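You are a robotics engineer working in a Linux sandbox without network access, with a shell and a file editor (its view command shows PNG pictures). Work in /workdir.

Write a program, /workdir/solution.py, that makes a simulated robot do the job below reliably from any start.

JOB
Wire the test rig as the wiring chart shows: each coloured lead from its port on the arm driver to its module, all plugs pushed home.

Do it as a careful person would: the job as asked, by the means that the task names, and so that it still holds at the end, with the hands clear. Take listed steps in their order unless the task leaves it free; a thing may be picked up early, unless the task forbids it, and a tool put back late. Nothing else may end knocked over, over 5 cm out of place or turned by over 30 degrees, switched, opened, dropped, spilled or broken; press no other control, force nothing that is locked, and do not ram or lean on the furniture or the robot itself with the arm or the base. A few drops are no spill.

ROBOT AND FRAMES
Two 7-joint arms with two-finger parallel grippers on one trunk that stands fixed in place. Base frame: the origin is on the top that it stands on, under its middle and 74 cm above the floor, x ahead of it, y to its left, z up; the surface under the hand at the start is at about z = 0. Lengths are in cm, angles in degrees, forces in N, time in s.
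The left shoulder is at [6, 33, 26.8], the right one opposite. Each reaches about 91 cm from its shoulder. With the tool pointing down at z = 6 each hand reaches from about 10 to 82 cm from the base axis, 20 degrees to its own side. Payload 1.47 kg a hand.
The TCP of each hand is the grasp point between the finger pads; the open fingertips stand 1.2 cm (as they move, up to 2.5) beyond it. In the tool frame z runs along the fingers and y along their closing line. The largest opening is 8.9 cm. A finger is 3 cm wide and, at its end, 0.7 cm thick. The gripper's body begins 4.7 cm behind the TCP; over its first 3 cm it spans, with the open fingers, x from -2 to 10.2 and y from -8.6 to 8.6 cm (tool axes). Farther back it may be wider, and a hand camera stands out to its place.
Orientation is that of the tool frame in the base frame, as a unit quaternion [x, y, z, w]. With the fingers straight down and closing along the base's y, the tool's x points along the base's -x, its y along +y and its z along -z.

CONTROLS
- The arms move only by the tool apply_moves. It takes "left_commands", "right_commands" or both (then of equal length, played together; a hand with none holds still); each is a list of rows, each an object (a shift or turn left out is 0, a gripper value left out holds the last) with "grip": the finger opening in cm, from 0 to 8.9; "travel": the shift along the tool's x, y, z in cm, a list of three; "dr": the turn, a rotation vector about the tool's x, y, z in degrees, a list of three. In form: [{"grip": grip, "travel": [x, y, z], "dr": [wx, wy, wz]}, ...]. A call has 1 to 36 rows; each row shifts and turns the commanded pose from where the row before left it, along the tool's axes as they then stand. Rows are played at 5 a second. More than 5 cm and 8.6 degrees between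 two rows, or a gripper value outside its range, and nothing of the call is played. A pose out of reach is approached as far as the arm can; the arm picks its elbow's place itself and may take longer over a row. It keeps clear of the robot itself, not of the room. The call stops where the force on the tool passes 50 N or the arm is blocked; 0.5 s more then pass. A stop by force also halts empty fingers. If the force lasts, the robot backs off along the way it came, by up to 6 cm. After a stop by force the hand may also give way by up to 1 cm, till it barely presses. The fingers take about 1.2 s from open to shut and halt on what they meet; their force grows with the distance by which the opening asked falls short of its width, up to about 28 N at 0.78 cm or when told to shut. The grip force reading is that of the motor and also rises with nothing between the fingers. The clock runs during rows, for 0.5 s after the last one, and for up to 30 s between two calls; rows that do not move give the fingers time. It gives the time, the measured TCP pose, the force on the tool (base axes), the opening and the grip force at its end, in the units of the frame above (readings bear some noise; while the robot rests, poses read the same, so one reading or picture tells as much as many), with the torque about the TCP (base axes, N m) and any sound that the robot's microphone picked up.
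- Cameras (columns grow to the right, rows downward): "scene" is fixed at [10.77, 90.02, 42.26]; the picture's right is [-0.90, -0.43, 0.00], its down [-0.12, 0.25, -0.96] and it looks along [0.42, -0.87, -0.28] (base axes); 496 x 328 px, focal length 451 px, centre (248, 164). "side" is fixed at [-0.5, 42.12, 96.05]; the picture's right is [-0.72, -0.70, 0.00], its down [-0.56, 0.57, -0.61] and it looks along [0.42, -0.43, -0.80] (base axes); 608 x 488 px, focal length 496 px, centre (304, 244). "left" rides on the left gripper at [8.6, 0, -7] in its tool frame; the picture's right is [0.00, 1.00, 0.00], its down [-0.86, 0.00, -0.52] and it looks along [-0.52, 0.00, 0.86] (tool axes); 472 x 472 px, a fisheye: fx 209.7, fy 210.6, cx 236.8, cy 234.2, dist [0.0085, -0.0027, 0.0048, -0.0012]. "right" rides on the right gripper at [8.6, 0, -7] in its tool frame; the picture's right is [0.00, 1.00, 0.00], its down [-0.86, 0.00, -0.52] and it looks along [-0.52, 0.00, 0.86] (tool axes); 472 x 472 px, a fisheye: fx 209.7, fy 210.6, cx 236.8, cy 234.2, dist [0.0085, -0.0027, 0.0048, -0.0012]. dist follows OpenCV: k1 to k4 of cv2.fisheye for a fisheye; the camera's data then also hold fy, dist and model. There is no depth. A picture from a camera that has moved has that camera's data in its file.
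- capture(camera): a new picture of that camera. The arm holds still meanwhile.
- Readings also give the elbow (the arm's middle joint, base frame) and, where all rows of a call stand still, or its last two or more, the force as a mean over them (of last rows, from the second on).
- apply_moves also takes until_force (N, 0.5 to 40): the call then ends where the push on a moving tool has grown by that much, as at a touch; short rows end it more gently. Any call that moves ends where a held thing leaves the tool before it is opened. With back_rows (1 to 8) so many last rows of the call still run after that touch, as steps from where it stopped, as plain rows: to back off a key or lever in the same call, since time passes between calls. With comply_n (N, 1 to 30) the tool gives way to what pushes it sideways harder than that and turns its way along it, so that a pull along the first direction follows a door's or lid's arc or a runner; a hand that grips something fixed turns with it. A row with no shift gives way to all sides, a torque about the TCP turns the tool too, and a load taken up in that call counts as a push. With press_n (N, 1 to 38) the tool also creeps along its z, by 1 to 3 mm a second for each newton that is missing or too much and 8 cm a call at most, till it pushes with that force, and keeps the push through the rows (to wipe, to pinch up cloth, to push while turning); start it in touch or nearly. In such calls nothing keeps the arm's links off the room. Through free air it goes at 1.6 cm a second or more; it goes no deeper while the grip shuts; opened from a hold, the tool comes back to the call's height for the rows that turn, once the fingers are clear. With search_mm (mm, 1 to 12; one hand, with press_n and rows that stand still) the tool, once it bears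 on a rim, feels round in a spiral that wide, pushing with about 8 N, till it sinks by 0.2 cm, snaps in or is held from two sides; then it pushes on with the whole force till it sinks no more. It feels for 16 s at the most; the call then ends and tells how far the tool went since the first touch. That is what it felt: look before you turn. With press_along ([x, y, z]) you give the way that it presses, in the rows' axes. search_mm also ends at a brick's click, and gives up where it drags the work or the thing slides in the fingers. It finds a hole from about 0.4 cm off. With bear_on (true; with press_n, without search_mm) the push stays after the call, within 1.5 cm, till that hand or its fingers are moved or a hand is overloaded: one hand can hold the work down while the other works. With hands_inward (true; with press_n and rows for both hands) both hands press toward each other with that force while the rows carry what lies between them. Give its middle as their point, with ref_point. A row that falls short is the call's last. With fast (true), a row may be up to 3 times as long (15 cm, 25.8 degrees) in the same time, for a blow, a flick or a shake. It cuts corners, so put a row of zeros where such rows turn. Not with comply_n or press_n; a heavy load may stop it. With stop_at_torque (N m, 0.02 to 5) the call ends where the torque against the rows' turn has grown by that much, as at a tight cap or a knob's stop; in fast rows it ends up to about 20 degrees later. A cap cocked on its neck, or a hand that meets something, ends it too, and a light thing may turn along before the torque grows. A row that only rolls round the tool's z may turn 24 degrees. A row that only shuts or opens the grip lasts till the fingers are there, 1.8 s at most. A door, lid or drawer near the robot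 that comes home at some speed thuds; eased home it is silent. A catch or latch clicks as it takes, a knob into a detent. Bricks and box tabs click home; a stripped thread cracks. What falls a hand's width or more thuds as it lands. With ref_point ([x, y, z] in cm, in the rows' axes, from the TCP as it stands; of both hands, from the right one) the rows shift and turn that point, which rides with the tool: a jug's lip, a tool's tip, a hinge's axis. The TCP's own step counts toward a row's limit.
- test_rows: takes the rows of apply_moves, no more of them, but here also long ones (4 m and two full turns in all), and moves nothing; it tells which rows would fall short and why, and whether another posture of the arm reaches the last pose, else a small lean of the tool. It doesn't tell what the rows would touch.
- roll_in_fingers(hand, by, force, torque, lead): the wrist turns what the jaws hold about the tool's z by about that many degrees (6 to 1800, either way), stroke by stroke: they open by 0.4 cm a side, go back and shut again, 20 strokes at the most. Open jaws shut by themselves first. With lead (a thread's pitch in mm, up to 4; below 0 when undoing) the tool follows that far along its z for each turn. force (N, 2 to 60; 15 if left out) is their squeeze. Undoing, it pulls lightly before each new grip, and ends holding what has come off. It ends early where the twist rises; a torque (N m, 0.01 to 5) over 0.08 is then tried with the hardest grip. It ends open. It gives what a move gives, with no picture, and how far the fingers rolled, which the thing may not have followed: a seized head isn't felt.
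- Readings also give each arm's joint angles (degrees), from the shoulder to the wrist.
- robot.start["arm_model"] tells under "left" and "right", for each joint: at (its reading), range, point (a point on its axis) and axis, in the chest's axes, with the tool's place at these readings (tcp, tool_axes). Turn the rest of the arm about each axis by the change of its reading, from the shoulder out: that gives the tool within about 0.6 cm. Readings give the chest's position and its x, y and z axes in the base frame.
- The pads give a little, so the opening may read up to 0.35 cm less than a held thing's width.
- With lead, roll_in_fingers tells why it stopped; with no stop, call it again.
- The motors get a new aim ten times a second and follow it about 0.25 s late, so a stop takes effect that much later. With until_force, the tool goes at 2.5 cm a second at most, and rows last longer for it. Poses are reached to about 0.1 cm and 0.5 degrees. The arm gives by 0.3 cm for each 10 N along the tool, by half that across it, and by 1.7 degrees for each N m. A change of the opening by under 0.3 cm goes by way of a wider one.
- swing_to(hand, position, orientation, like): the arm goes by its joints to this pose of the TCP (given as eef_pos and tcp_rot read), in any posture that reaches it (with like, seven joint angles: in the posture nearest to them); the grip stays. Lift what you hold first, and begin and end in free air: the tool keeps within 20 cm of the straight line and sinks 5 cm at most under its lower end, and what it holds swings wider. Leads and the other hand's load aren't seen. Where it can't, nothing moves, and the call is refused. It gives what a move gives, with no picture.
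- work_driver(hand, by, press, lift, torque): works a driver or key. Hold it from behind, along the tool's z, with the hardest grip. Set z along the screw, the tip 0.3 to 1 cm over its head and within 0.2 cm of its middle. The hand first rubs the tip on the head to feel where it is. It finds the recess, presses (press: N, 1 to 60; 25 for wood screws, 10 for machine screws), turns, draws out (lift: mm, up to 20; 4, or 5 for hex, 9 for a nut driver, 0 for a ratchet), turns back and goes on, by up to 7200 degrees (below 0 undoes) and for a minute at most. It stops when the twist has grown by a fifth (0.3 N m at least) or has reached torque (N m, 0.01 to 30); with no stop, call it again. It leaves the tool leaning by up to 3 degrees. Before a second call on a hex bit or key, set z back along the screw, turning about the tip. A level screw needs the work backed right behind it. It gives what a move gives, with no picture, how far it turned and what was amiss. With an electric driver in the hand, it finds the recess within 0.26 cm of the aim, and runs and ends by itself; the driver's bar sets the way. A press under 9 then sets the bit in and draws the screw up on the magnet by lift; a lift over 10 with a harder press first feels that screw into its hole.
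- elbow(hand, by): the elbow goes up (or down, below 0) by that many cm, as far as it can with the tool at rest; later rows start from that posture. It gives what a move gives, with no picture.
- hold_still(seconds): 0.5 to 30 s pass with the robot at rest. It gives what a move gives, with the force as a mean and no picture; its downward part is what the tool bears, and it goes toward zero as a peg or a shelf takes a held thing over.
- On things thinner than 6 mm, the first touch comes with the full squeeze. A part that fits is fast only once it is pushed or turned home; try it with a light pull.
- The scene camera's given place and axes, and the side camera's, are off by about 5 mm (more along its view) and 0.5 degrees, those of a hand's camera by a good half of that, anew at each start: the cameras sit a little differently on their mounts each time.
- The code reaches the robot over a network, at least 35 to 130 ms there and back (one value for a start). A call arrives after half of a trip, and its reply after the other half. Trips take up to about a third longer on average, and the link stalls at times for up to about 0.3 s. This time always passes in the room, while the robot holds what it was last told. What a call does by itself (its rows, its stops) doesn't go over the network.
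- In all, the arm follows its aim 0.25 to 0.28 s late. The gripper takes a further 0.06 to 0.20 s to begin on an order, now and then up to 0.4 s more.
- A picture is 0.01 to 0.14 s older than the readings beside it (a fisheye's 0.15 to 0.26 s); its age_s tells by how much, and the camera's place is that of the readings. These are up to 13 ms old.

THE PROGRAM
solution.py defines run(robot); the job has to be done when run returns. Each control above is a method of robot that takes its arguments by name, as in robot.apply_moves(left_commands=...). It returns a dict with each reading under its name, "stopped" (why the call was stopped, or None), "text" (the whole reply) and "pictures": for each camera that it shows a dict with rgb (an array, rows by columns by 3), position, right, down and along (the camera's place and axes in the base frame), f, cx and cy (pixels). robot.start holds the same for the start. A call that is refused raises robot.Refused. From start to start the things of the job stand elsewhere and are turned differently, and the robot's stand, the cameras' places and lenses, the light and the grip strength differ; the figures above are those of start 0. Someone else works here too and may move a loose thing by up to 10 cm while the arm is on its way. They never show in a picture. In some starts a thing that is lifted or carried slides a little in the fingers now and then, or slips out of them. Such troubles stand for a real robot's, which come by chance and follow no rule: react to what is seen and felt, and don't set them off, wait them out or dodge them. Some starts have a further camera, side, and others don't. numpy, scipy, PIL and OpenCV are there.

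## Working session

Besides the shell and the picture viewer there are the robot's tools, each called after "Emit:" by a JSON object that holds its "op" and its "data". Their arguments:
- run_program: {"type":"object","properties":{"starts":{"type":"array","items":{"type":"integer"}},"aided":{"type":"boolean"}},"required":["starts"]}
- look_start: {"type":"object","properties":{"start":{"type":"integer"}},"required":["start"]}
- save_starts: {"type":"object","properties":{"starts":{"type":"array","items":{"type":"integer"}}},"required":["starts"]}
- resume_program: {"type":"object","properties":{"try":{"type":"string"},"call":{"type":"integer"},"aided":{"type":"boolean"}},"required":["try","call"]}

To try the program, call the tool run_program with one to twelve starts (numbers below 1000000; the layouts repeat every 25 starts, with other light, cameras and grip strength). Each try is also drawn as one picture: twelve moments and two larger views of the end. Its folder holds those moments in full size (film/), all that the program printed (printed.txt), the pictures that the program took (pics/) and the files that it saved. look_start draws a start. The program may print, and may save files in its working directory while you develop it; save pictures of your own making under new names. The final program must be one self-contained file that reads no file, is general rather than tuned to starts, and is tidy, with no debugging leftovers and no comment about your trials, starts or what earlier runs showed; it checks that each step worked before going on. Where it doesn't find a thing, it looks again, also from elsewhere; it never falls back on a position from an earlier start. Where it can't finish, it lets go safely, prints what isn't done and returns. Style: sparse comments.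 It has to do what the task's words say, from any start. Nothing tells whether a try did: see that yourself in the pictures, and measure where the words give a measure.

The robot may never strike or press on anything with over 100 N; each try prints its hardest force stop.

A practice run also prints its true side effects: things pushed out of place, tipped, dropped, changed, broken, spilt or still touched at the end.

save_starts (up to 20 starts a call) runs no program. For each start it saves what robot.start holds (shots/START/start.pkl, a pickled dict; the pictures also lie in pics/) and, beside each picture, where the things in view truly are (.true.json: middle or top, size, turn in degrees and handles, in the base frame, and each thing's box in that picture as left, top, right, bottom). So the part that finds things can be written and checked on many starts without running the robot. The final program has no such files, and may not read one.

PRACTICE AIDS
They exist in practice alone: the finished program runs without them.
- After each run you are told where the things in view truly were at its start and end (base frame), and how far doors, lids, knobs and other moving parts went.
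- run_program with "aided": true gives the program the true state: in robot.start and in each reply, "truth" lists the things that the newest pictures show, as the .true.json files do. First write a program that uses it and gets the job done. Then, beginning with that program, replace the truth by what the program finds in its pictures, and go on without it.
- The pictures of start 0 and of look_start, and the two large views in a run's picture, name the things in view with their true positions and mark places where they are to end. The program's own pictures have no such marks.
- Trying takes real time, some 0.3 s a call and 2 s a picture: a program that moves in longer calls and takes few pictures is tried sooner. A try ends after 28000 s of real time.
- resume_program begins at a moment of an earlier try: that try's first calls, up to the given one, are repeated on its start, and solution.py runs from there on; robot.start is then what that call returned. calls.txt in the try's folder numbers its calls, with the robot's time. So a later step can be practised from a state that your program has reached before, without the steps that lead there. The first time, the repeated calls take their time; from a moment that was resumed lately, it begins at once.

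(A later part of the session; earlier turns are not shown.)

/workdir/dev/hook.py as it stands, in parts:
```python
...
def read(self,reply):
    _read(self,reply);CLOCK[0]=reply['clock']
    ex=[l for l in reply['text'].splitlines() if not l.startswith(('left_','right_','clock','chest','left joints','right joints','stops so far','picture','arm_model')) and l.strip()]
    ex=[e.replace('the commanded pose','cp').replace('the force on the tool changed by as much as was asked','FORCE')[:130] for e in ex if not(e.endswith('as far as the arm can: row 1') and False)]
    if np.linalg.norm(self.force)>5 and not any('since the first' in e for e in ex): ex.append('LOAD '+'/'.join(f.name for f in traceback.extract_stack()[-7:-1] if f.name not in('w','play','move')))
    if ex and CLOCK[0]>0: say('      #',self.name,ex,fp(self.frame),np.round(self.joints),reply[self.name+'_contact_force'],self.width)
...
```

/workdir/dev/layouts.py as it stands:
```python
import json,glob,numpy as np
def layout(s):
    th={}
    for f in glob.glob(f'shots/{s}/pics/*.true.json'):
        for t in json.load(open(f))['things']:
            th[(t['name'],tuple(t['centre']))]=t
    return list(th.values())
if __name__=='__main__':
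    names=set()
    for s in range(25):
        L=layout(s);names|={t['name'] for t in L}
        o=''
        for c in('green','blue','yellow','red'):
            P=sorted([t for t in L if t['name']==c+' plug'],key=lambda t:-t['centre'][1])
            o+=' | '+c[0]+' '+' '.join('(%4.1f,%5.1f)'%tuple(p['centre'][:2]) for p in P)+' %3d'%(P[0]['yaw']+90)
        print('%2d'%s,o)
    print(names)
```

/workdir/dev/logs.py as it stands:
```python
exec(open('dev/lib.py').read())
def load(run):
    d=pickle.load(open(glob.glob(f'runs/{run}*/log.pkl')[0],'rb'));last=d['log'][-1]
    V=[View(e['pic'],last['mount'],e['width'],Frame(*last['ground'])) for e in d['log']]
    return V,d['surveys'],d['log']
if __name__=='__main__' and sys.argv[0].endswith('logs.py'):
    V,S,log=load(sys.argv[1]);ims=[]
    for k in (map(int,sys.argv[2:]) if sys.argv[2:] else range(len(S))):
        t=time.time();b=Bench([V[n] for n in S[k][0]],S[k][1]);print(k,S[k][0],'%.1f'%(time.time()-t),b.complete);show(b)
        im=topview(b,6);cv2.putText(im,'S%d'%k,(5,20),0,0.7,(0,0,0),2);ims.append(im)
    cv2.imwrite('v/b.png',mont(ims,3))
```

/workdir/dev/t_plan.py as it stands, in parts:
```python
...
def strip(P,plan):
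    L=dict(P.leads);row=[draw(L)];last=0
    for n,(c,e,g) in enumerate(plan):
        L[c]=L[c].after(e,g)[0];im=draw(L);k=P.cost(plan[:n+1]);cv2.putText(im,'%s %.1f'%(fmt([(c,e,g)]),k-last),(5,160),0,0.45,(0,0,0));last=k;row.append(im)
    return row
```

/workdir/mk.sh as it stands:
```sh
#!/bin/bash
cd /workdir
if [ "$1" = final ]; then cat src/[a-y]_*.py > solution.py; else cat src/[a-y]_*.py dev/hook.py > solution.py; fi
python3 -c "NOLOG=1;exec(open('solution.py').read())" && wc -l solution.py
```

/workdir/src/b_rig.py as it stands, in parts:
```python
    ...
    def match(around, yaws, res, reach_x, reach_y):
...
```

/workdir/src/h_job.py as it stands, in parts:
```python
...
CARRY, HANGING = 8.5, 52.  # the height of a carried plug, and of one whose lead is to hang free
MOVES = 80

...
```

View /workdir/v/surv843a.png

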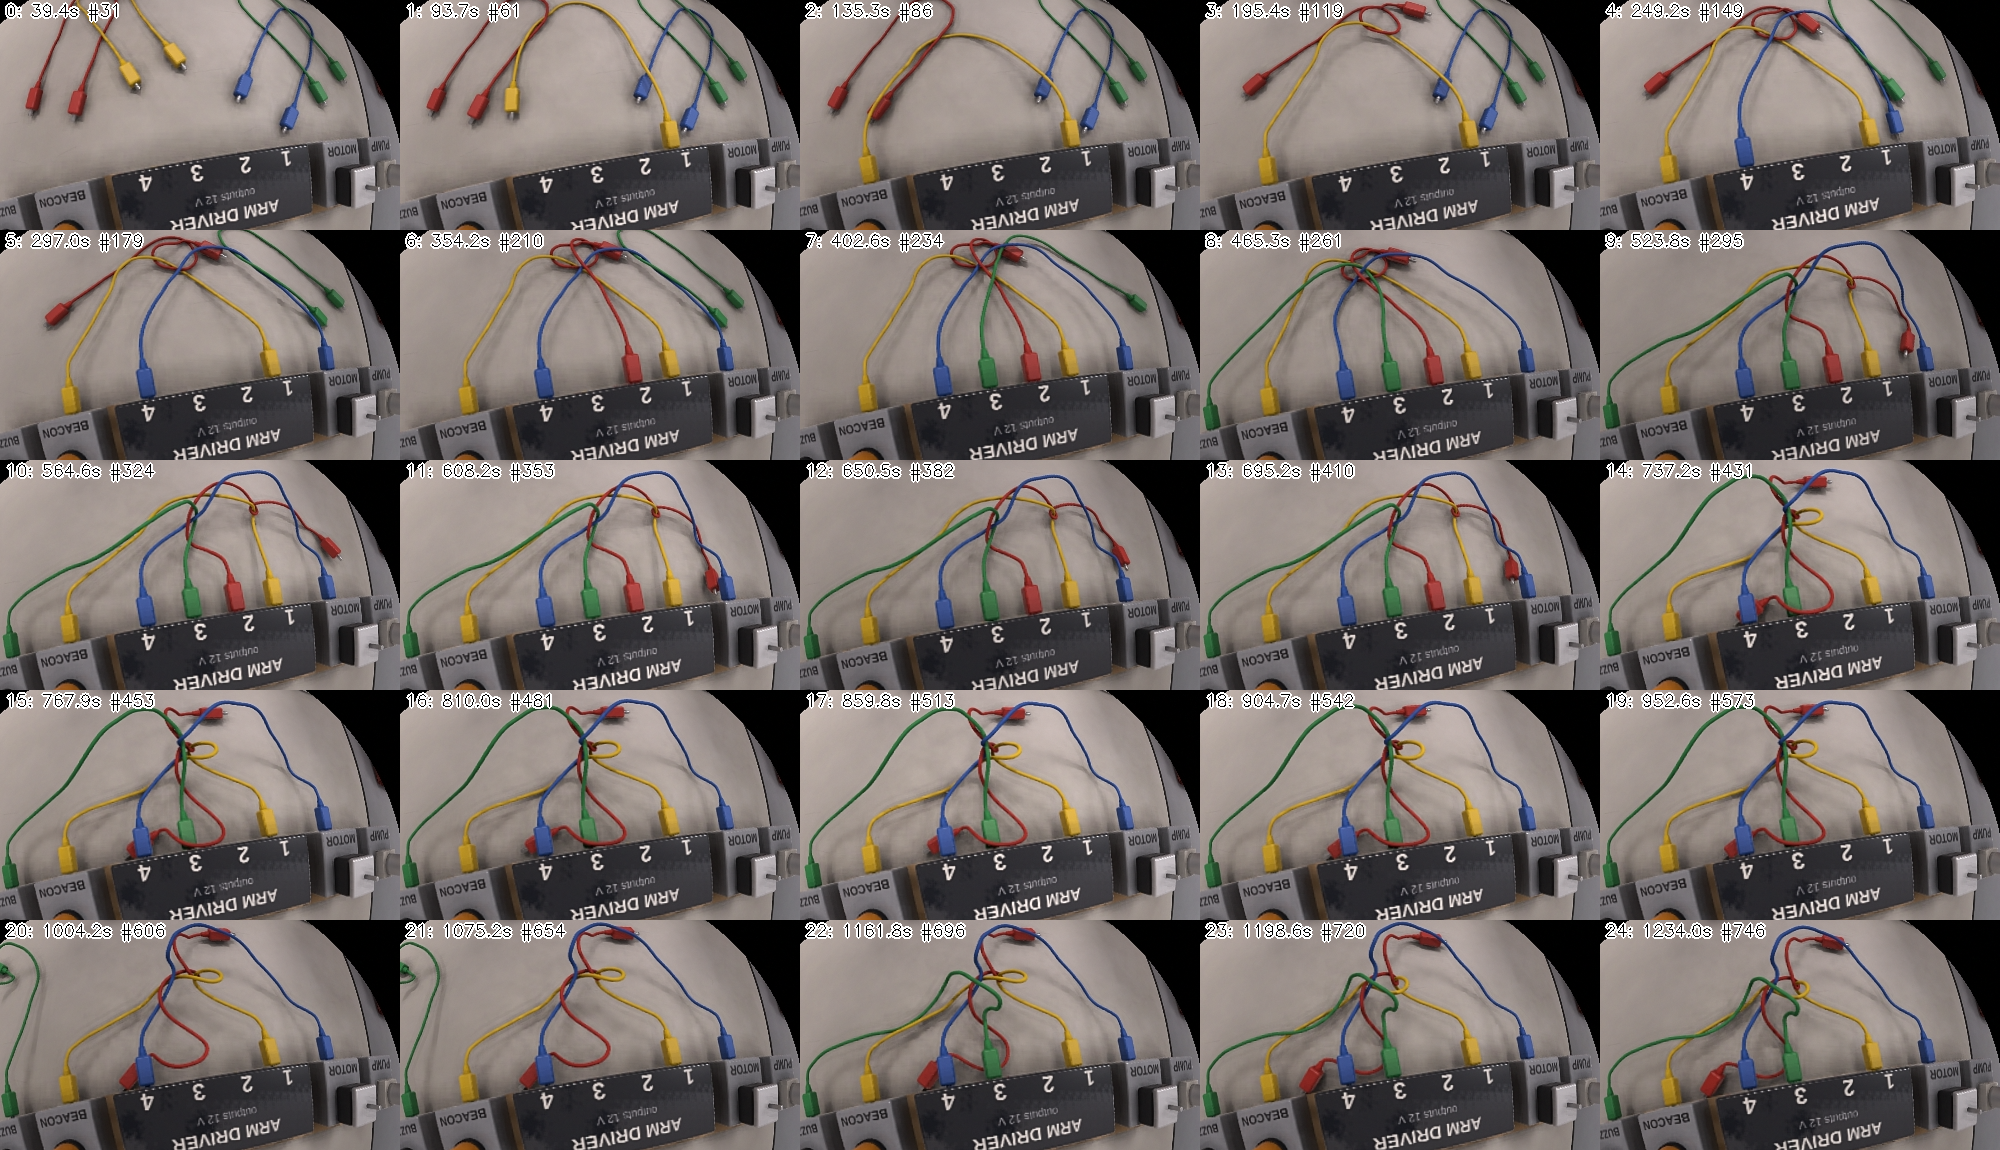

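View /workdir/v/surv843b.png

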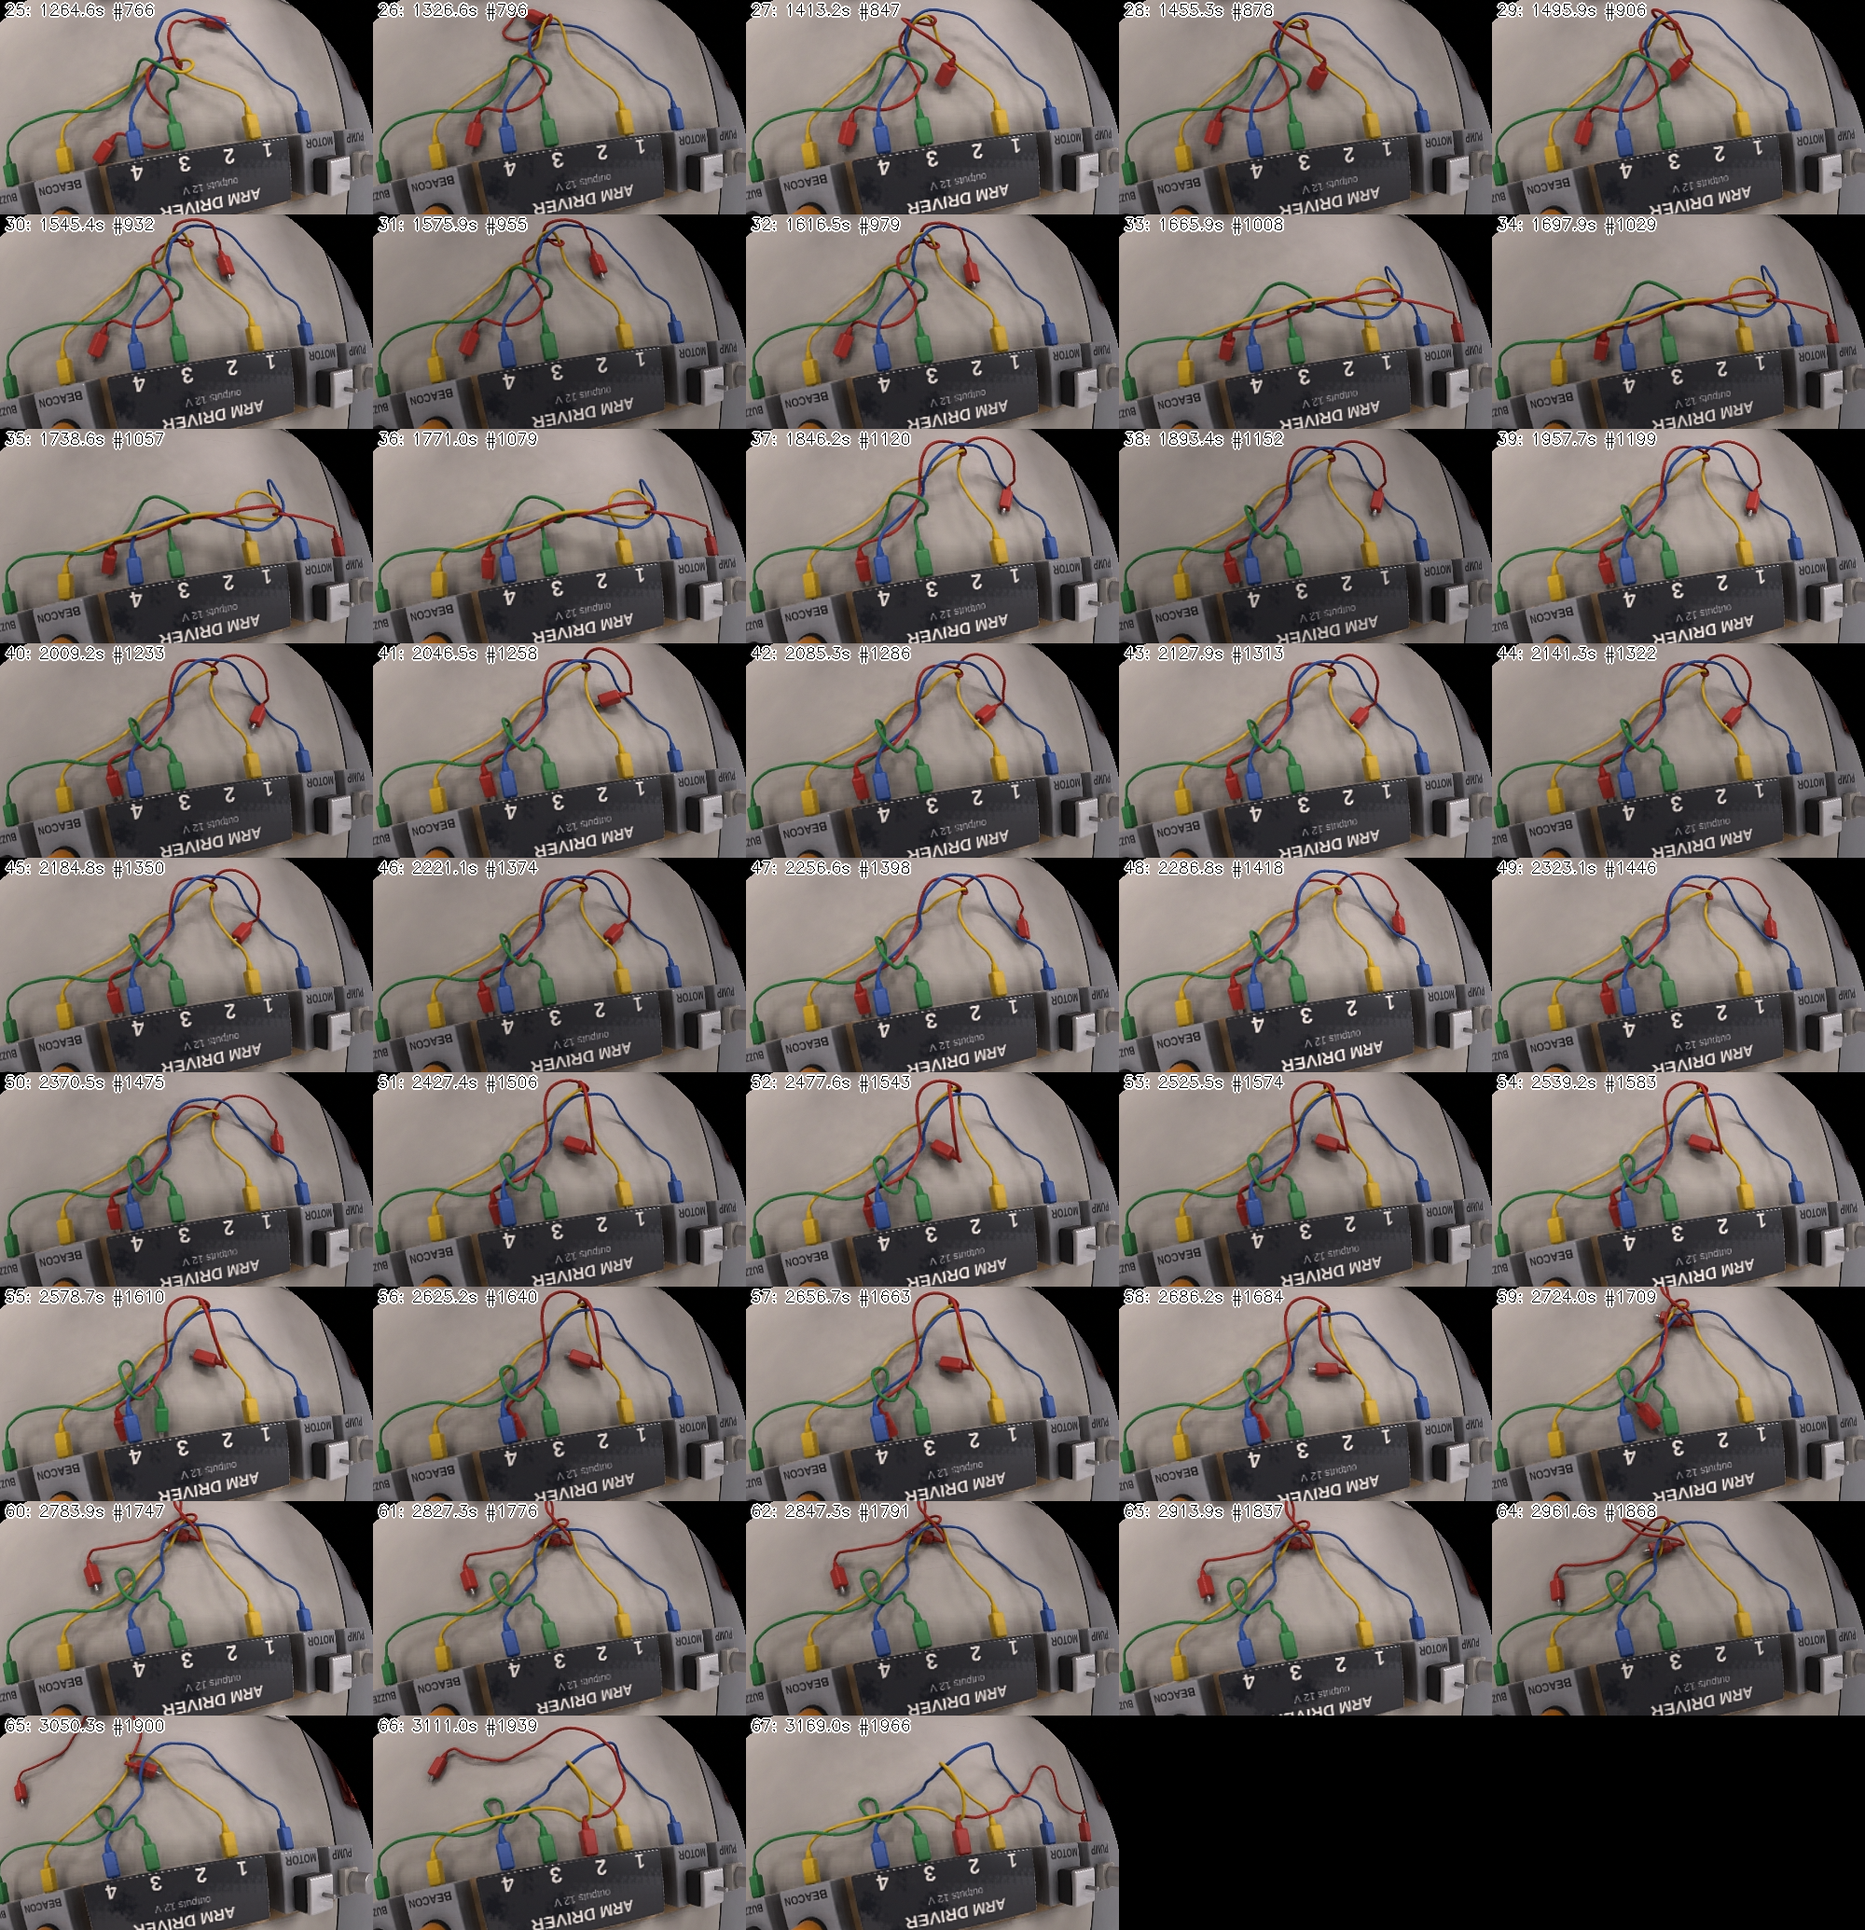

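```bash
cd /workdir; python3 - <<'P'
import glob,re,collections
T=collections.defaultdict(list)
for d in sorted(glob.glob('runs/*_start*')):
    b,s=re.match(r'runs/(\d+)_start(\d+)',d).groups();b,s=int(b),int(s)
    if b<28 or b in(40,41,42,43,44): continue
    try: t=float(open(d+'/calls.txt').read().strip().splitlines()[-1].split()[1])
    except Exception: continue
    T[s%25].append('%d:%d'%(b,t))
for k in sorted(T): print(k,' '.join(T[k]))
P
cat dev/replan.py; cat dev/bylayout.py; ls -d runs/*start{18,43,68,93,118,143,168,193,218,243,268,293,318,343,368,393,418,443,468,493,518,543,568,593,618,643,668,693,718,743,768,793} 2>/dev/null
```

```text
0 31:100 32:177 33:477 35:724 45:612
1 35:600 45:509
2 28:529 35:612 45:587
3 28:571 34:642 36:606 45:545
4 28:510 35:685 45:610
5 28:612 35:725 39:970 39:715 45:612
6 28:240 29:240 30:580 30:595 34:628 34:608 36:621 45:511 47:541
7 28:581 35:658 45:580
8 30:686 34:863 36:688 45:564 47:709
9 34:621 36:586 45:594 47:517
10 28:529 30:595 35:653 45:551
11 28:610 35:682 45:579
12 30:971 34:700 34:859 36:993 39:779 39:785 46:528 47:785 47:692
13 30:718 35:651 46:636 47:593
14 35:669 46:522
15 35:565 39:570 46:499
16 28:539 35:618 46:573
17 28:554 36:693 46:549
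18 30:725 36:824 39:783 39:659 46:592 47:3177
19 30:757 34:921 36:605 46:540 47:522
20 30:821 34:589 34:585 36:551 46:580 47:582 47:863
21 28:675 30:613 36:606 37:449 38:561 39:733 39:703 39:568 39:618 46:485 47:519
22 30:624 34:695 36:647 39:628 46:536
23 28:555 34:620 46:636
24 30:641 36:593 47:498
exec(open('dev/t_plan.py').read());exec(open('dev/logs.py').read().split("if __name__")[0].split('\n',1)[1])
def state(run,k):
    V,S,log=load(run);b=Bench([V[n] for n in S[k][0]],S[k][1])
    rb=Rb();rb.start=pickle.load(open('shots/0/start.pkl','rb'));h=Hand(rb,'left');h.ground=Frame(*log[-1]['ground'])
    leads={c:as_lead(b.plugs[c],w,None) for c,w in b.wires.items()}
    for c,l in leads.items():
        if l.plugs[0].middle[1]<l.plugs[1].middle[1]: leads[c]=Lead(l.plugs[::-1],l.wire[::-1])
    home={p.socket:c for c in HUES for p in b.plugs[c] if p.socket is not None}
    return h,leads,home,b
if __name__=='__main__' and sys.argv[0].endswith('replan.py'):
  for a in sys.argv[1:]:
    run,k=a.rsplit('_',1);h,leads,home,b=state(run,int(k))
    P=Planner(h,leads,WIRING,home,Counter());plan=P.improve([],6)
    cs=np.diff([0]+[P.cost(plan[:n+1]) for n in range(len(plan))])
    print(a,'%.1f'%cs.sum(),' '.join('%s:%.1f'%(fmt([m]),c) for m,c in zip(plan,cs)))
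    print('    ',{(c[0],d[0]):[(i,int(lo)) for i,j,lo in P.crossed(leads[c],leads[d])] for c,d in itertools.combinations(leads,2) if P.crossed(leads[c],leads[d])})
import glob,re,sys,collections
T=collections.defaultdict(list)
for f in sorted(glob.glob('/workdir/runs/*/log.txt')):
    m=re.search(r'runs/(\d+)_start(\d+)',f)
    if int(m[1])<int(sys.argv[1]): continue
    seq=[];t=0;first=''
    for l in open(f):
        mm=re.search(r"===== \('(\w)\w+', (\d), (.*)\) (\w+)",l)
        if mm: seq.append('%s%s>%s%s'%(mm[1],mm[2],mm[3].replace(' ',''),'' if mm[4]=='True' else '!'))
        if ' tug ' in l: seq.append('T')
        if ' draw_out ' in l: seq.append('D' if 'draw_out True' in l else 'D!')
        if 'push_home' in l and '#' not in l: seq.append('P')
        if 'heard: pop' in l: seq.append('pop')
        if 'improve' in l and not first: first=l.split('improve')[1].split()[0]
        mm=re.match(r'\s*\d+/\s*([\d.]+)',l)
        if mm: t=float(mm[1])
    p=open(f.replace('log.txt','printed.txt')).read()
    if seq: T[int(m[2])%25].append('%s_%s %4.0f %s c%s %s'%(m[1],m[2],t,'ok' if 'All leads' in p else 'FAIL',first,' '.join(seq)))
for k in sorted(T):
    if len(sys.argv)>2 and str(k) not in sys.argv[2:]: continue
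    print('layout',k)
    for s in T[k]: print('   ',s[:230])
runs/016_start218
runs/017_start218
runs/018_start218
runs/019_start318
runs/022_start343
runs/026_start418
runs/030_start493
runs/036_start718
runs/039_start493
runs/039_start743
runs/043_start768
runs/044_start793
```

```bash
cd /workdir; python3 dev/bylayout.py 16 18 12 20; cat dev/t_plan.py | head -40; cat dev/logs.py | head -30
```

```text
layout 12
    022_312 2010 FAIL c21.8 y0>2 y1>6 g0>(-19.5,7) b1>1 b0>5 r0>3 g1>(-19.5,20) r1>(-5,-20) r1>(-5,-2.5) g0>4 g1>7 T r1>0! r1>0! T r1>0! T r1>0! T r1>0! T r1>0! T r1>0! T r1>0! T r1>0! T r1>0! T r1>0! pop T r1>0! P P P P P T r1>0! T r
    023_312  526 FAIL c18.4 r1>0 g0>4 g1>7
    024_337  596 ok c23.9 g0>(-19.5,-11) g1>(-19.5,11) y1>6 b1>1 b0>5 y0>2 r1>3 r0>(-5,11) g0>4 g1>7 r0>0
    026_412 1218 ok c24.1 y1>6 y0>2 r1>3 T r0>(-9,-2.5)! g0>(-15,29) g1>(-19.5,11) T r0>0! T r0>0! b0>(-19.5,-7) b1>1 r0>0! r0>0! r0>0 b0>5 g1>4! g1>4! g1>4! g1>4! g1>4! g1>4 g0>7! g0>7! g0>7
    030_487  963 ok c25.1 y1>6 g1>(-15,29) y0>2 g0>(-19.5,11) b0>1 b1>5 r0>3 r1>(-5,11) r1>0 g0>4! g0>4 g1>7! T g1>7! g1>7
    034_512  693 ok c23.9 g0>(-19.5,-11) g1>(-19.5,7) b1>1 y1>6 b0>5 y0>2 r0>3 r1>(-5,11) r1>0 g1>4 g0>7
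    034_537  852 ok c23.9 g0>(-19.5,-11) g1>(-19.5,11) y1>6 b1>5 b0>1 y0>2 r0>3 r1>(-5,11) g1>4! r1>0 g1>4! g1>4 g0>7 P P
    039_487  779 FAIL c25.6 y1>6 y0>2 r1>3 T r0>(-9,-2.5)! b0>1 g1>(-15,29) g0>(-19.5,2.5) T r0>0! T r0>0! b1>(-19.5,-7) r0>0! r0>0! P pop r0>0!
    039_737  778 ok c24.0 g0>(-19.5,-11) y1>6 b1>(-15,7) y0>2 b0>1 b1>5! b1>5! b1>5 g1>4 r0>3 r1>0 g0>7
    041_487  357 FAIL c pop
    042_487  658 ok c22.5 P P g0>4 g1>7 T b1>5! b1>5 b0>1 P r1>0
    043_762  506 ok c13.8 b0>5 y0>2 y1>6 b1>1 r1>0 g0>4 g1>7 r0>3
    044_787  553 ok c14.7 b0>5 y0>2 y1>6 b1>1 g1>7 g0>(-15,-15.5) r0>3 r1>0 g0>4
layout 18
    016_218 1537 FAIL c27.1 g1>(-19.5,15.5)! y1>2 b1>1! r0>(-5,-20) r0>(-5,-24.5) r0>(-15,-29) b1>1! T b1>1! r0>(-5,-24.5) r0>(-5,-20) r0>(-5,-24.5) T y0>6! T y0>6! r0>(-5,-20) r0>(-9,-29) T y0>6! T r1>(-19.5,-7)! T y0>6! T y0>6! T y0
    018_218  727 FAIL c T T
    019_318 1245 ok c27.6 y0>6 b0>5 T b1>1! b1>1 r0>(-15,-24.5) r1>(-5,2.5) g1>4 g0>(-5,24.5) g0>(-9,20)! T g0>(-9,20)! g0>(-9,20) g0>(-5,24.5) g0>(-9,20) g0>(-5,24.5) g0>(-9,20) g0>7 y1>2! T y1>2! y1>2 T r1>3! T r1>3! pop P g0>7 r1>3
    022_343  752 ok c27.6 y0>6 b0>5 b1>1 r1>(-19.5,11) y1>2 r0>(-19.5,-7) g1>4 g0>(-5,24.5) g0>(-5,20) g0>7 r1>0! r0>3! r0>3! r0>3 r1>0
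    026_418  628 ok c28.8 y1>2 y0>6 b0>5 b1>1 g1>4 r0>(-19.5,-24.5) g0>7! g0>7! g0>7 r1>3 r0>0
    030_493  717 ok c29.8 y1>2 y0>6 b0>5 b1>1 g1>4 r0>(-19.5,-20) g0>7! r1>0 T g0>7! g0>7 r0>3
    039_493  775 ok c29.8 y1>2 y0>6 b0>5 b1>1 g1>4 r0>(-19.5,-20) g0>7! r1>0 T g0>7! r0>3 T g0>7! g0>7
    039_743  651 ok c28.4 y0>6 r1>(-19.5,7) b1>5 b0>1 y1>2 r0>3 g1>4 g0>7 r1>0
    043_768 1197 ok c30.5 y1>6 y0>2 b0>5 b1>1 g0>4! P g1>4 g0>(-9,7) D! r0>3! T r0>3! D! r0>3! T r0>3! T r1>3! r0>3 g0>7 r1>0 P y1>6! y1>6! pop D! y1>6! P y1>6! y1>6! D! y1>6! P pop y0>2 P P T r1>0! r1>0
    044_793  577 ok c38.4 b0>5 y0>2 b1>1 y1>6! r0>3 r1>0 y1>6! y1>6 g1>4 g0>7
layout 20
    019_320 1500 FAIL c22.3 r1>(-19.5,-11) g1>(-5,24.5) y1>6 b1>5 T b0>1! T g0>(-19.5,7)! T b0>1! r0>(-15,-24.5) T b0>1! T b0>1! T b0>1! r0>(-19.5,-24.5) g1>(-5,24.5) T b0>1! g1>(-5,24.5) T b0>1! g0>(-5,11) b0>1 pop y0>2 r1>3! T r1>3!
    020_320 1099 FAIL c23.0 T b1>1! r0>(-19.5,-20) T b1>1! T b1>1! P g1>(-19.5,7) y1>2 b1>1 g1>4! r1>3! g1>4! g0>(-9,24.5) r1>3! P T g1>4! r0>3 g1>4! g0>7 r1>0 g1>4!
    022_345  472 ok c24.6 y1>6 b1>5 b0>1 y0>2 g0>4 g1>(-5,-11) r0>3 r1>0 g1>7
    026_420  510 ok c24.7 y1>6 b1>5 b0>1 y0>2 g1>4 g0>(-5,-11) r0>3 r1>0 g0>7
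    030_495  814 ok c24.7 y1>6 b1>5 b0>1 y0>2 g1>4 g0>7 r0>3! P P r0>3! r0>3! pop g1>4 r0>3! r0>3 r1>0
    034_520  581 ok c24.6 r1>(-19.5,-11) y1>6 b1>5 b0>1 y0>2 g0>4 r1>3 r0>0 g1>7
    034_545  577 ok c24.7 y1>6 b1>5 b0>1 y0>2 g0>4 g1>(-5,-11) r0>3 r1>0 g1>7
    043_770  501 ok c12.9 b1>1 y1>6 y0>2 b0>5 g0>4 r0>3 r1>0 g1>7
    044_795  904 ok c20.2 y1>6 b1>1 b0>5 y0>2 g1>7 g0>4! g0>4! T g0>4! g0>4! pop T g0>4! P P P P b0>5 pop D g0>4! r0>3 r1>0 g1>7 g0>4
exec(open('dev/lib.py').read());exec(open('dev/layouts.py').read().split("if __name__")[0])
WIRING={'yellow':(2,6),'red':(3,0),'green':(4,7),'blue':(5,1)}
class Rb: pass
def setup(s):
    rb=Rb();rb.start=pickle.load(open(f'shots/{s}/start.pkl','rb'));h=Hand(rb,'left')
    h.ground=flat(*RIGS[s],0);L=layout(s);leads={}
    for c in HUES:
        P=sorted([t for t in L if t['name']==c+' plug'],key=lambda t:-t['centre'][1])
        ps=[Plug(h.ground.inv()*flat(*p['centre'][:2],p['yaw']+90,0.8)*flat(1.5,0,0)) for p in P]
        leads[c]=Lead(ps,drape(*ps))
    return h,leads
def draw(leads,k=4):
    im=np.full((42*k,76*k,3),255,np.uint8);px=lambda p:(int((38-p[1])*k),int((3-p[0])*k))
    for c,l in leads.items():
        cv2.polylines(im,[np.array([px(a) for a in l.wire])],False,BGR[c],1,cv2.LINE_AA)
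        for p in l.plugs: cv2.fillPoly(im,[np.array([px(a) for a in p.pose.out([[0,.8,0],[0,-.8,0],[-3,-.8,0],[-3,.8,0]])])],BGR[c])
    for y in SOCKETS: cv2.circle(im,px((0.5,y)),2,(0,0,0),-1)
    im[-1]=0;im[:,-1]=0
    return im
def fmt(plan): return ' '.join('%s%d>%s'%(c[0],e,str(g).replace(' ','')) for c,e,g in plan)
RIGS={0: (42.5, 7.0), 1: (42.5, 7.0), 2: (42.5, 7.0), 3: (47.5, 12.0), 4: (47.5, 7.0), 5: (42.5, 7.3), 6: (46.8, 7.0), 7: (47.5, 12.0), 8: (42.5, 7.0), 9: (42.0, 7.2), 10: (42.5, 7.0), 11: (42.5, 7.0), 12: (42.5, 7.0), 13: (37.5, 7.0), 14: (42.5, 12.0), 15: (47.4, 12.0), 16: (47.5, 7.0), 17: (42.5, 7.0), 18: (37.5, 7.0), 19: (42.5, 7.0), 20: (42.9, 7.2), 21: (47.5, 12.0), 22: (47.5, 17.0), 23: (42.5, 7.0), 24: (42.5, 7.0)}
def parse(t):
    C={c[0]:c for c in HUES};return [(C[m[0]],int(m[1]),eval(m[3:])) for m in t.split()]
def strip(P,plan):
    L=dict(P.leads);row=[draw(L)];last=0
    for n,(c,e,g) in enumerate(plan):
        L[c]=L[c].after(e,g)[0];im=draw(L);k=P.cost(plan[:n+1]);cv2.putText(im,'%s %.1f'%(fmt([(c,e,g)]),k-last),(5,160),0,0.45,(0,0,0));last=k;row.append(im)
    return row
exec(open('dev/lib.py').read())
def load(run):
    d=pickle.load(open(glob.glob(f'runs/{run}*/log.pkl')[0],'rb'));last=d['log'][-1]
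    V=[View(e['pic'],last['mount'],e['width'],Frame(*last['ground'])) for e in d['log']]
    return V,d['surveys'],d['log']
if __name__=='__main__' and sys.argv[0].endswith('logs.py'):
    V,S,log=load(sys.argv[1]);ims=[]
    for k in (map(int,sys.argv[2:]) if sys.argv[2:] else range(len(S))):
        t=time.time();b=Bench([V[n] for n in S[k][0]],S[k][1]);print(k,S[k][0],'%.1f'%(time.time()-t),b.complete);show(b)
        im=topview(b,6);cv2.putText(im,'S%d'%k,(5,20),0,0.7,(0,0,0),2);ims.append(im)
    cv2.imwrite('v/b.png',mont(ims,3))
```

```bash
cd /workdir; sed -i 's/^MOVES = 80$/MOVES = 120/' src/h_job.py; ./mk.sh final; diff solution.py final_v2.py; cp solution.py final_v3.py; grep -n -E "open\(|pickle|truth|print\(" solution.py; python3 -c "
print([s%25 for s in (10018,52312,77770,123456,204021,318708,450019,567813,640022,731105,865409,999999)])"
```

```text
1480 solution.py
1074c1074
< MOVES = 120
---
> MOVES = 80
1473:        print('Stopped:', error)
1475:        print('Not done: no lead is plugged in.')
1477:    print(f'Not done: {", ".join(job.undone())}.' if job.undone() else 'All leads are plugged in as the chart shows.')
[18, 12, 20, 6, 21, 8, 19, 13, 22, 5, 9, 24]
```

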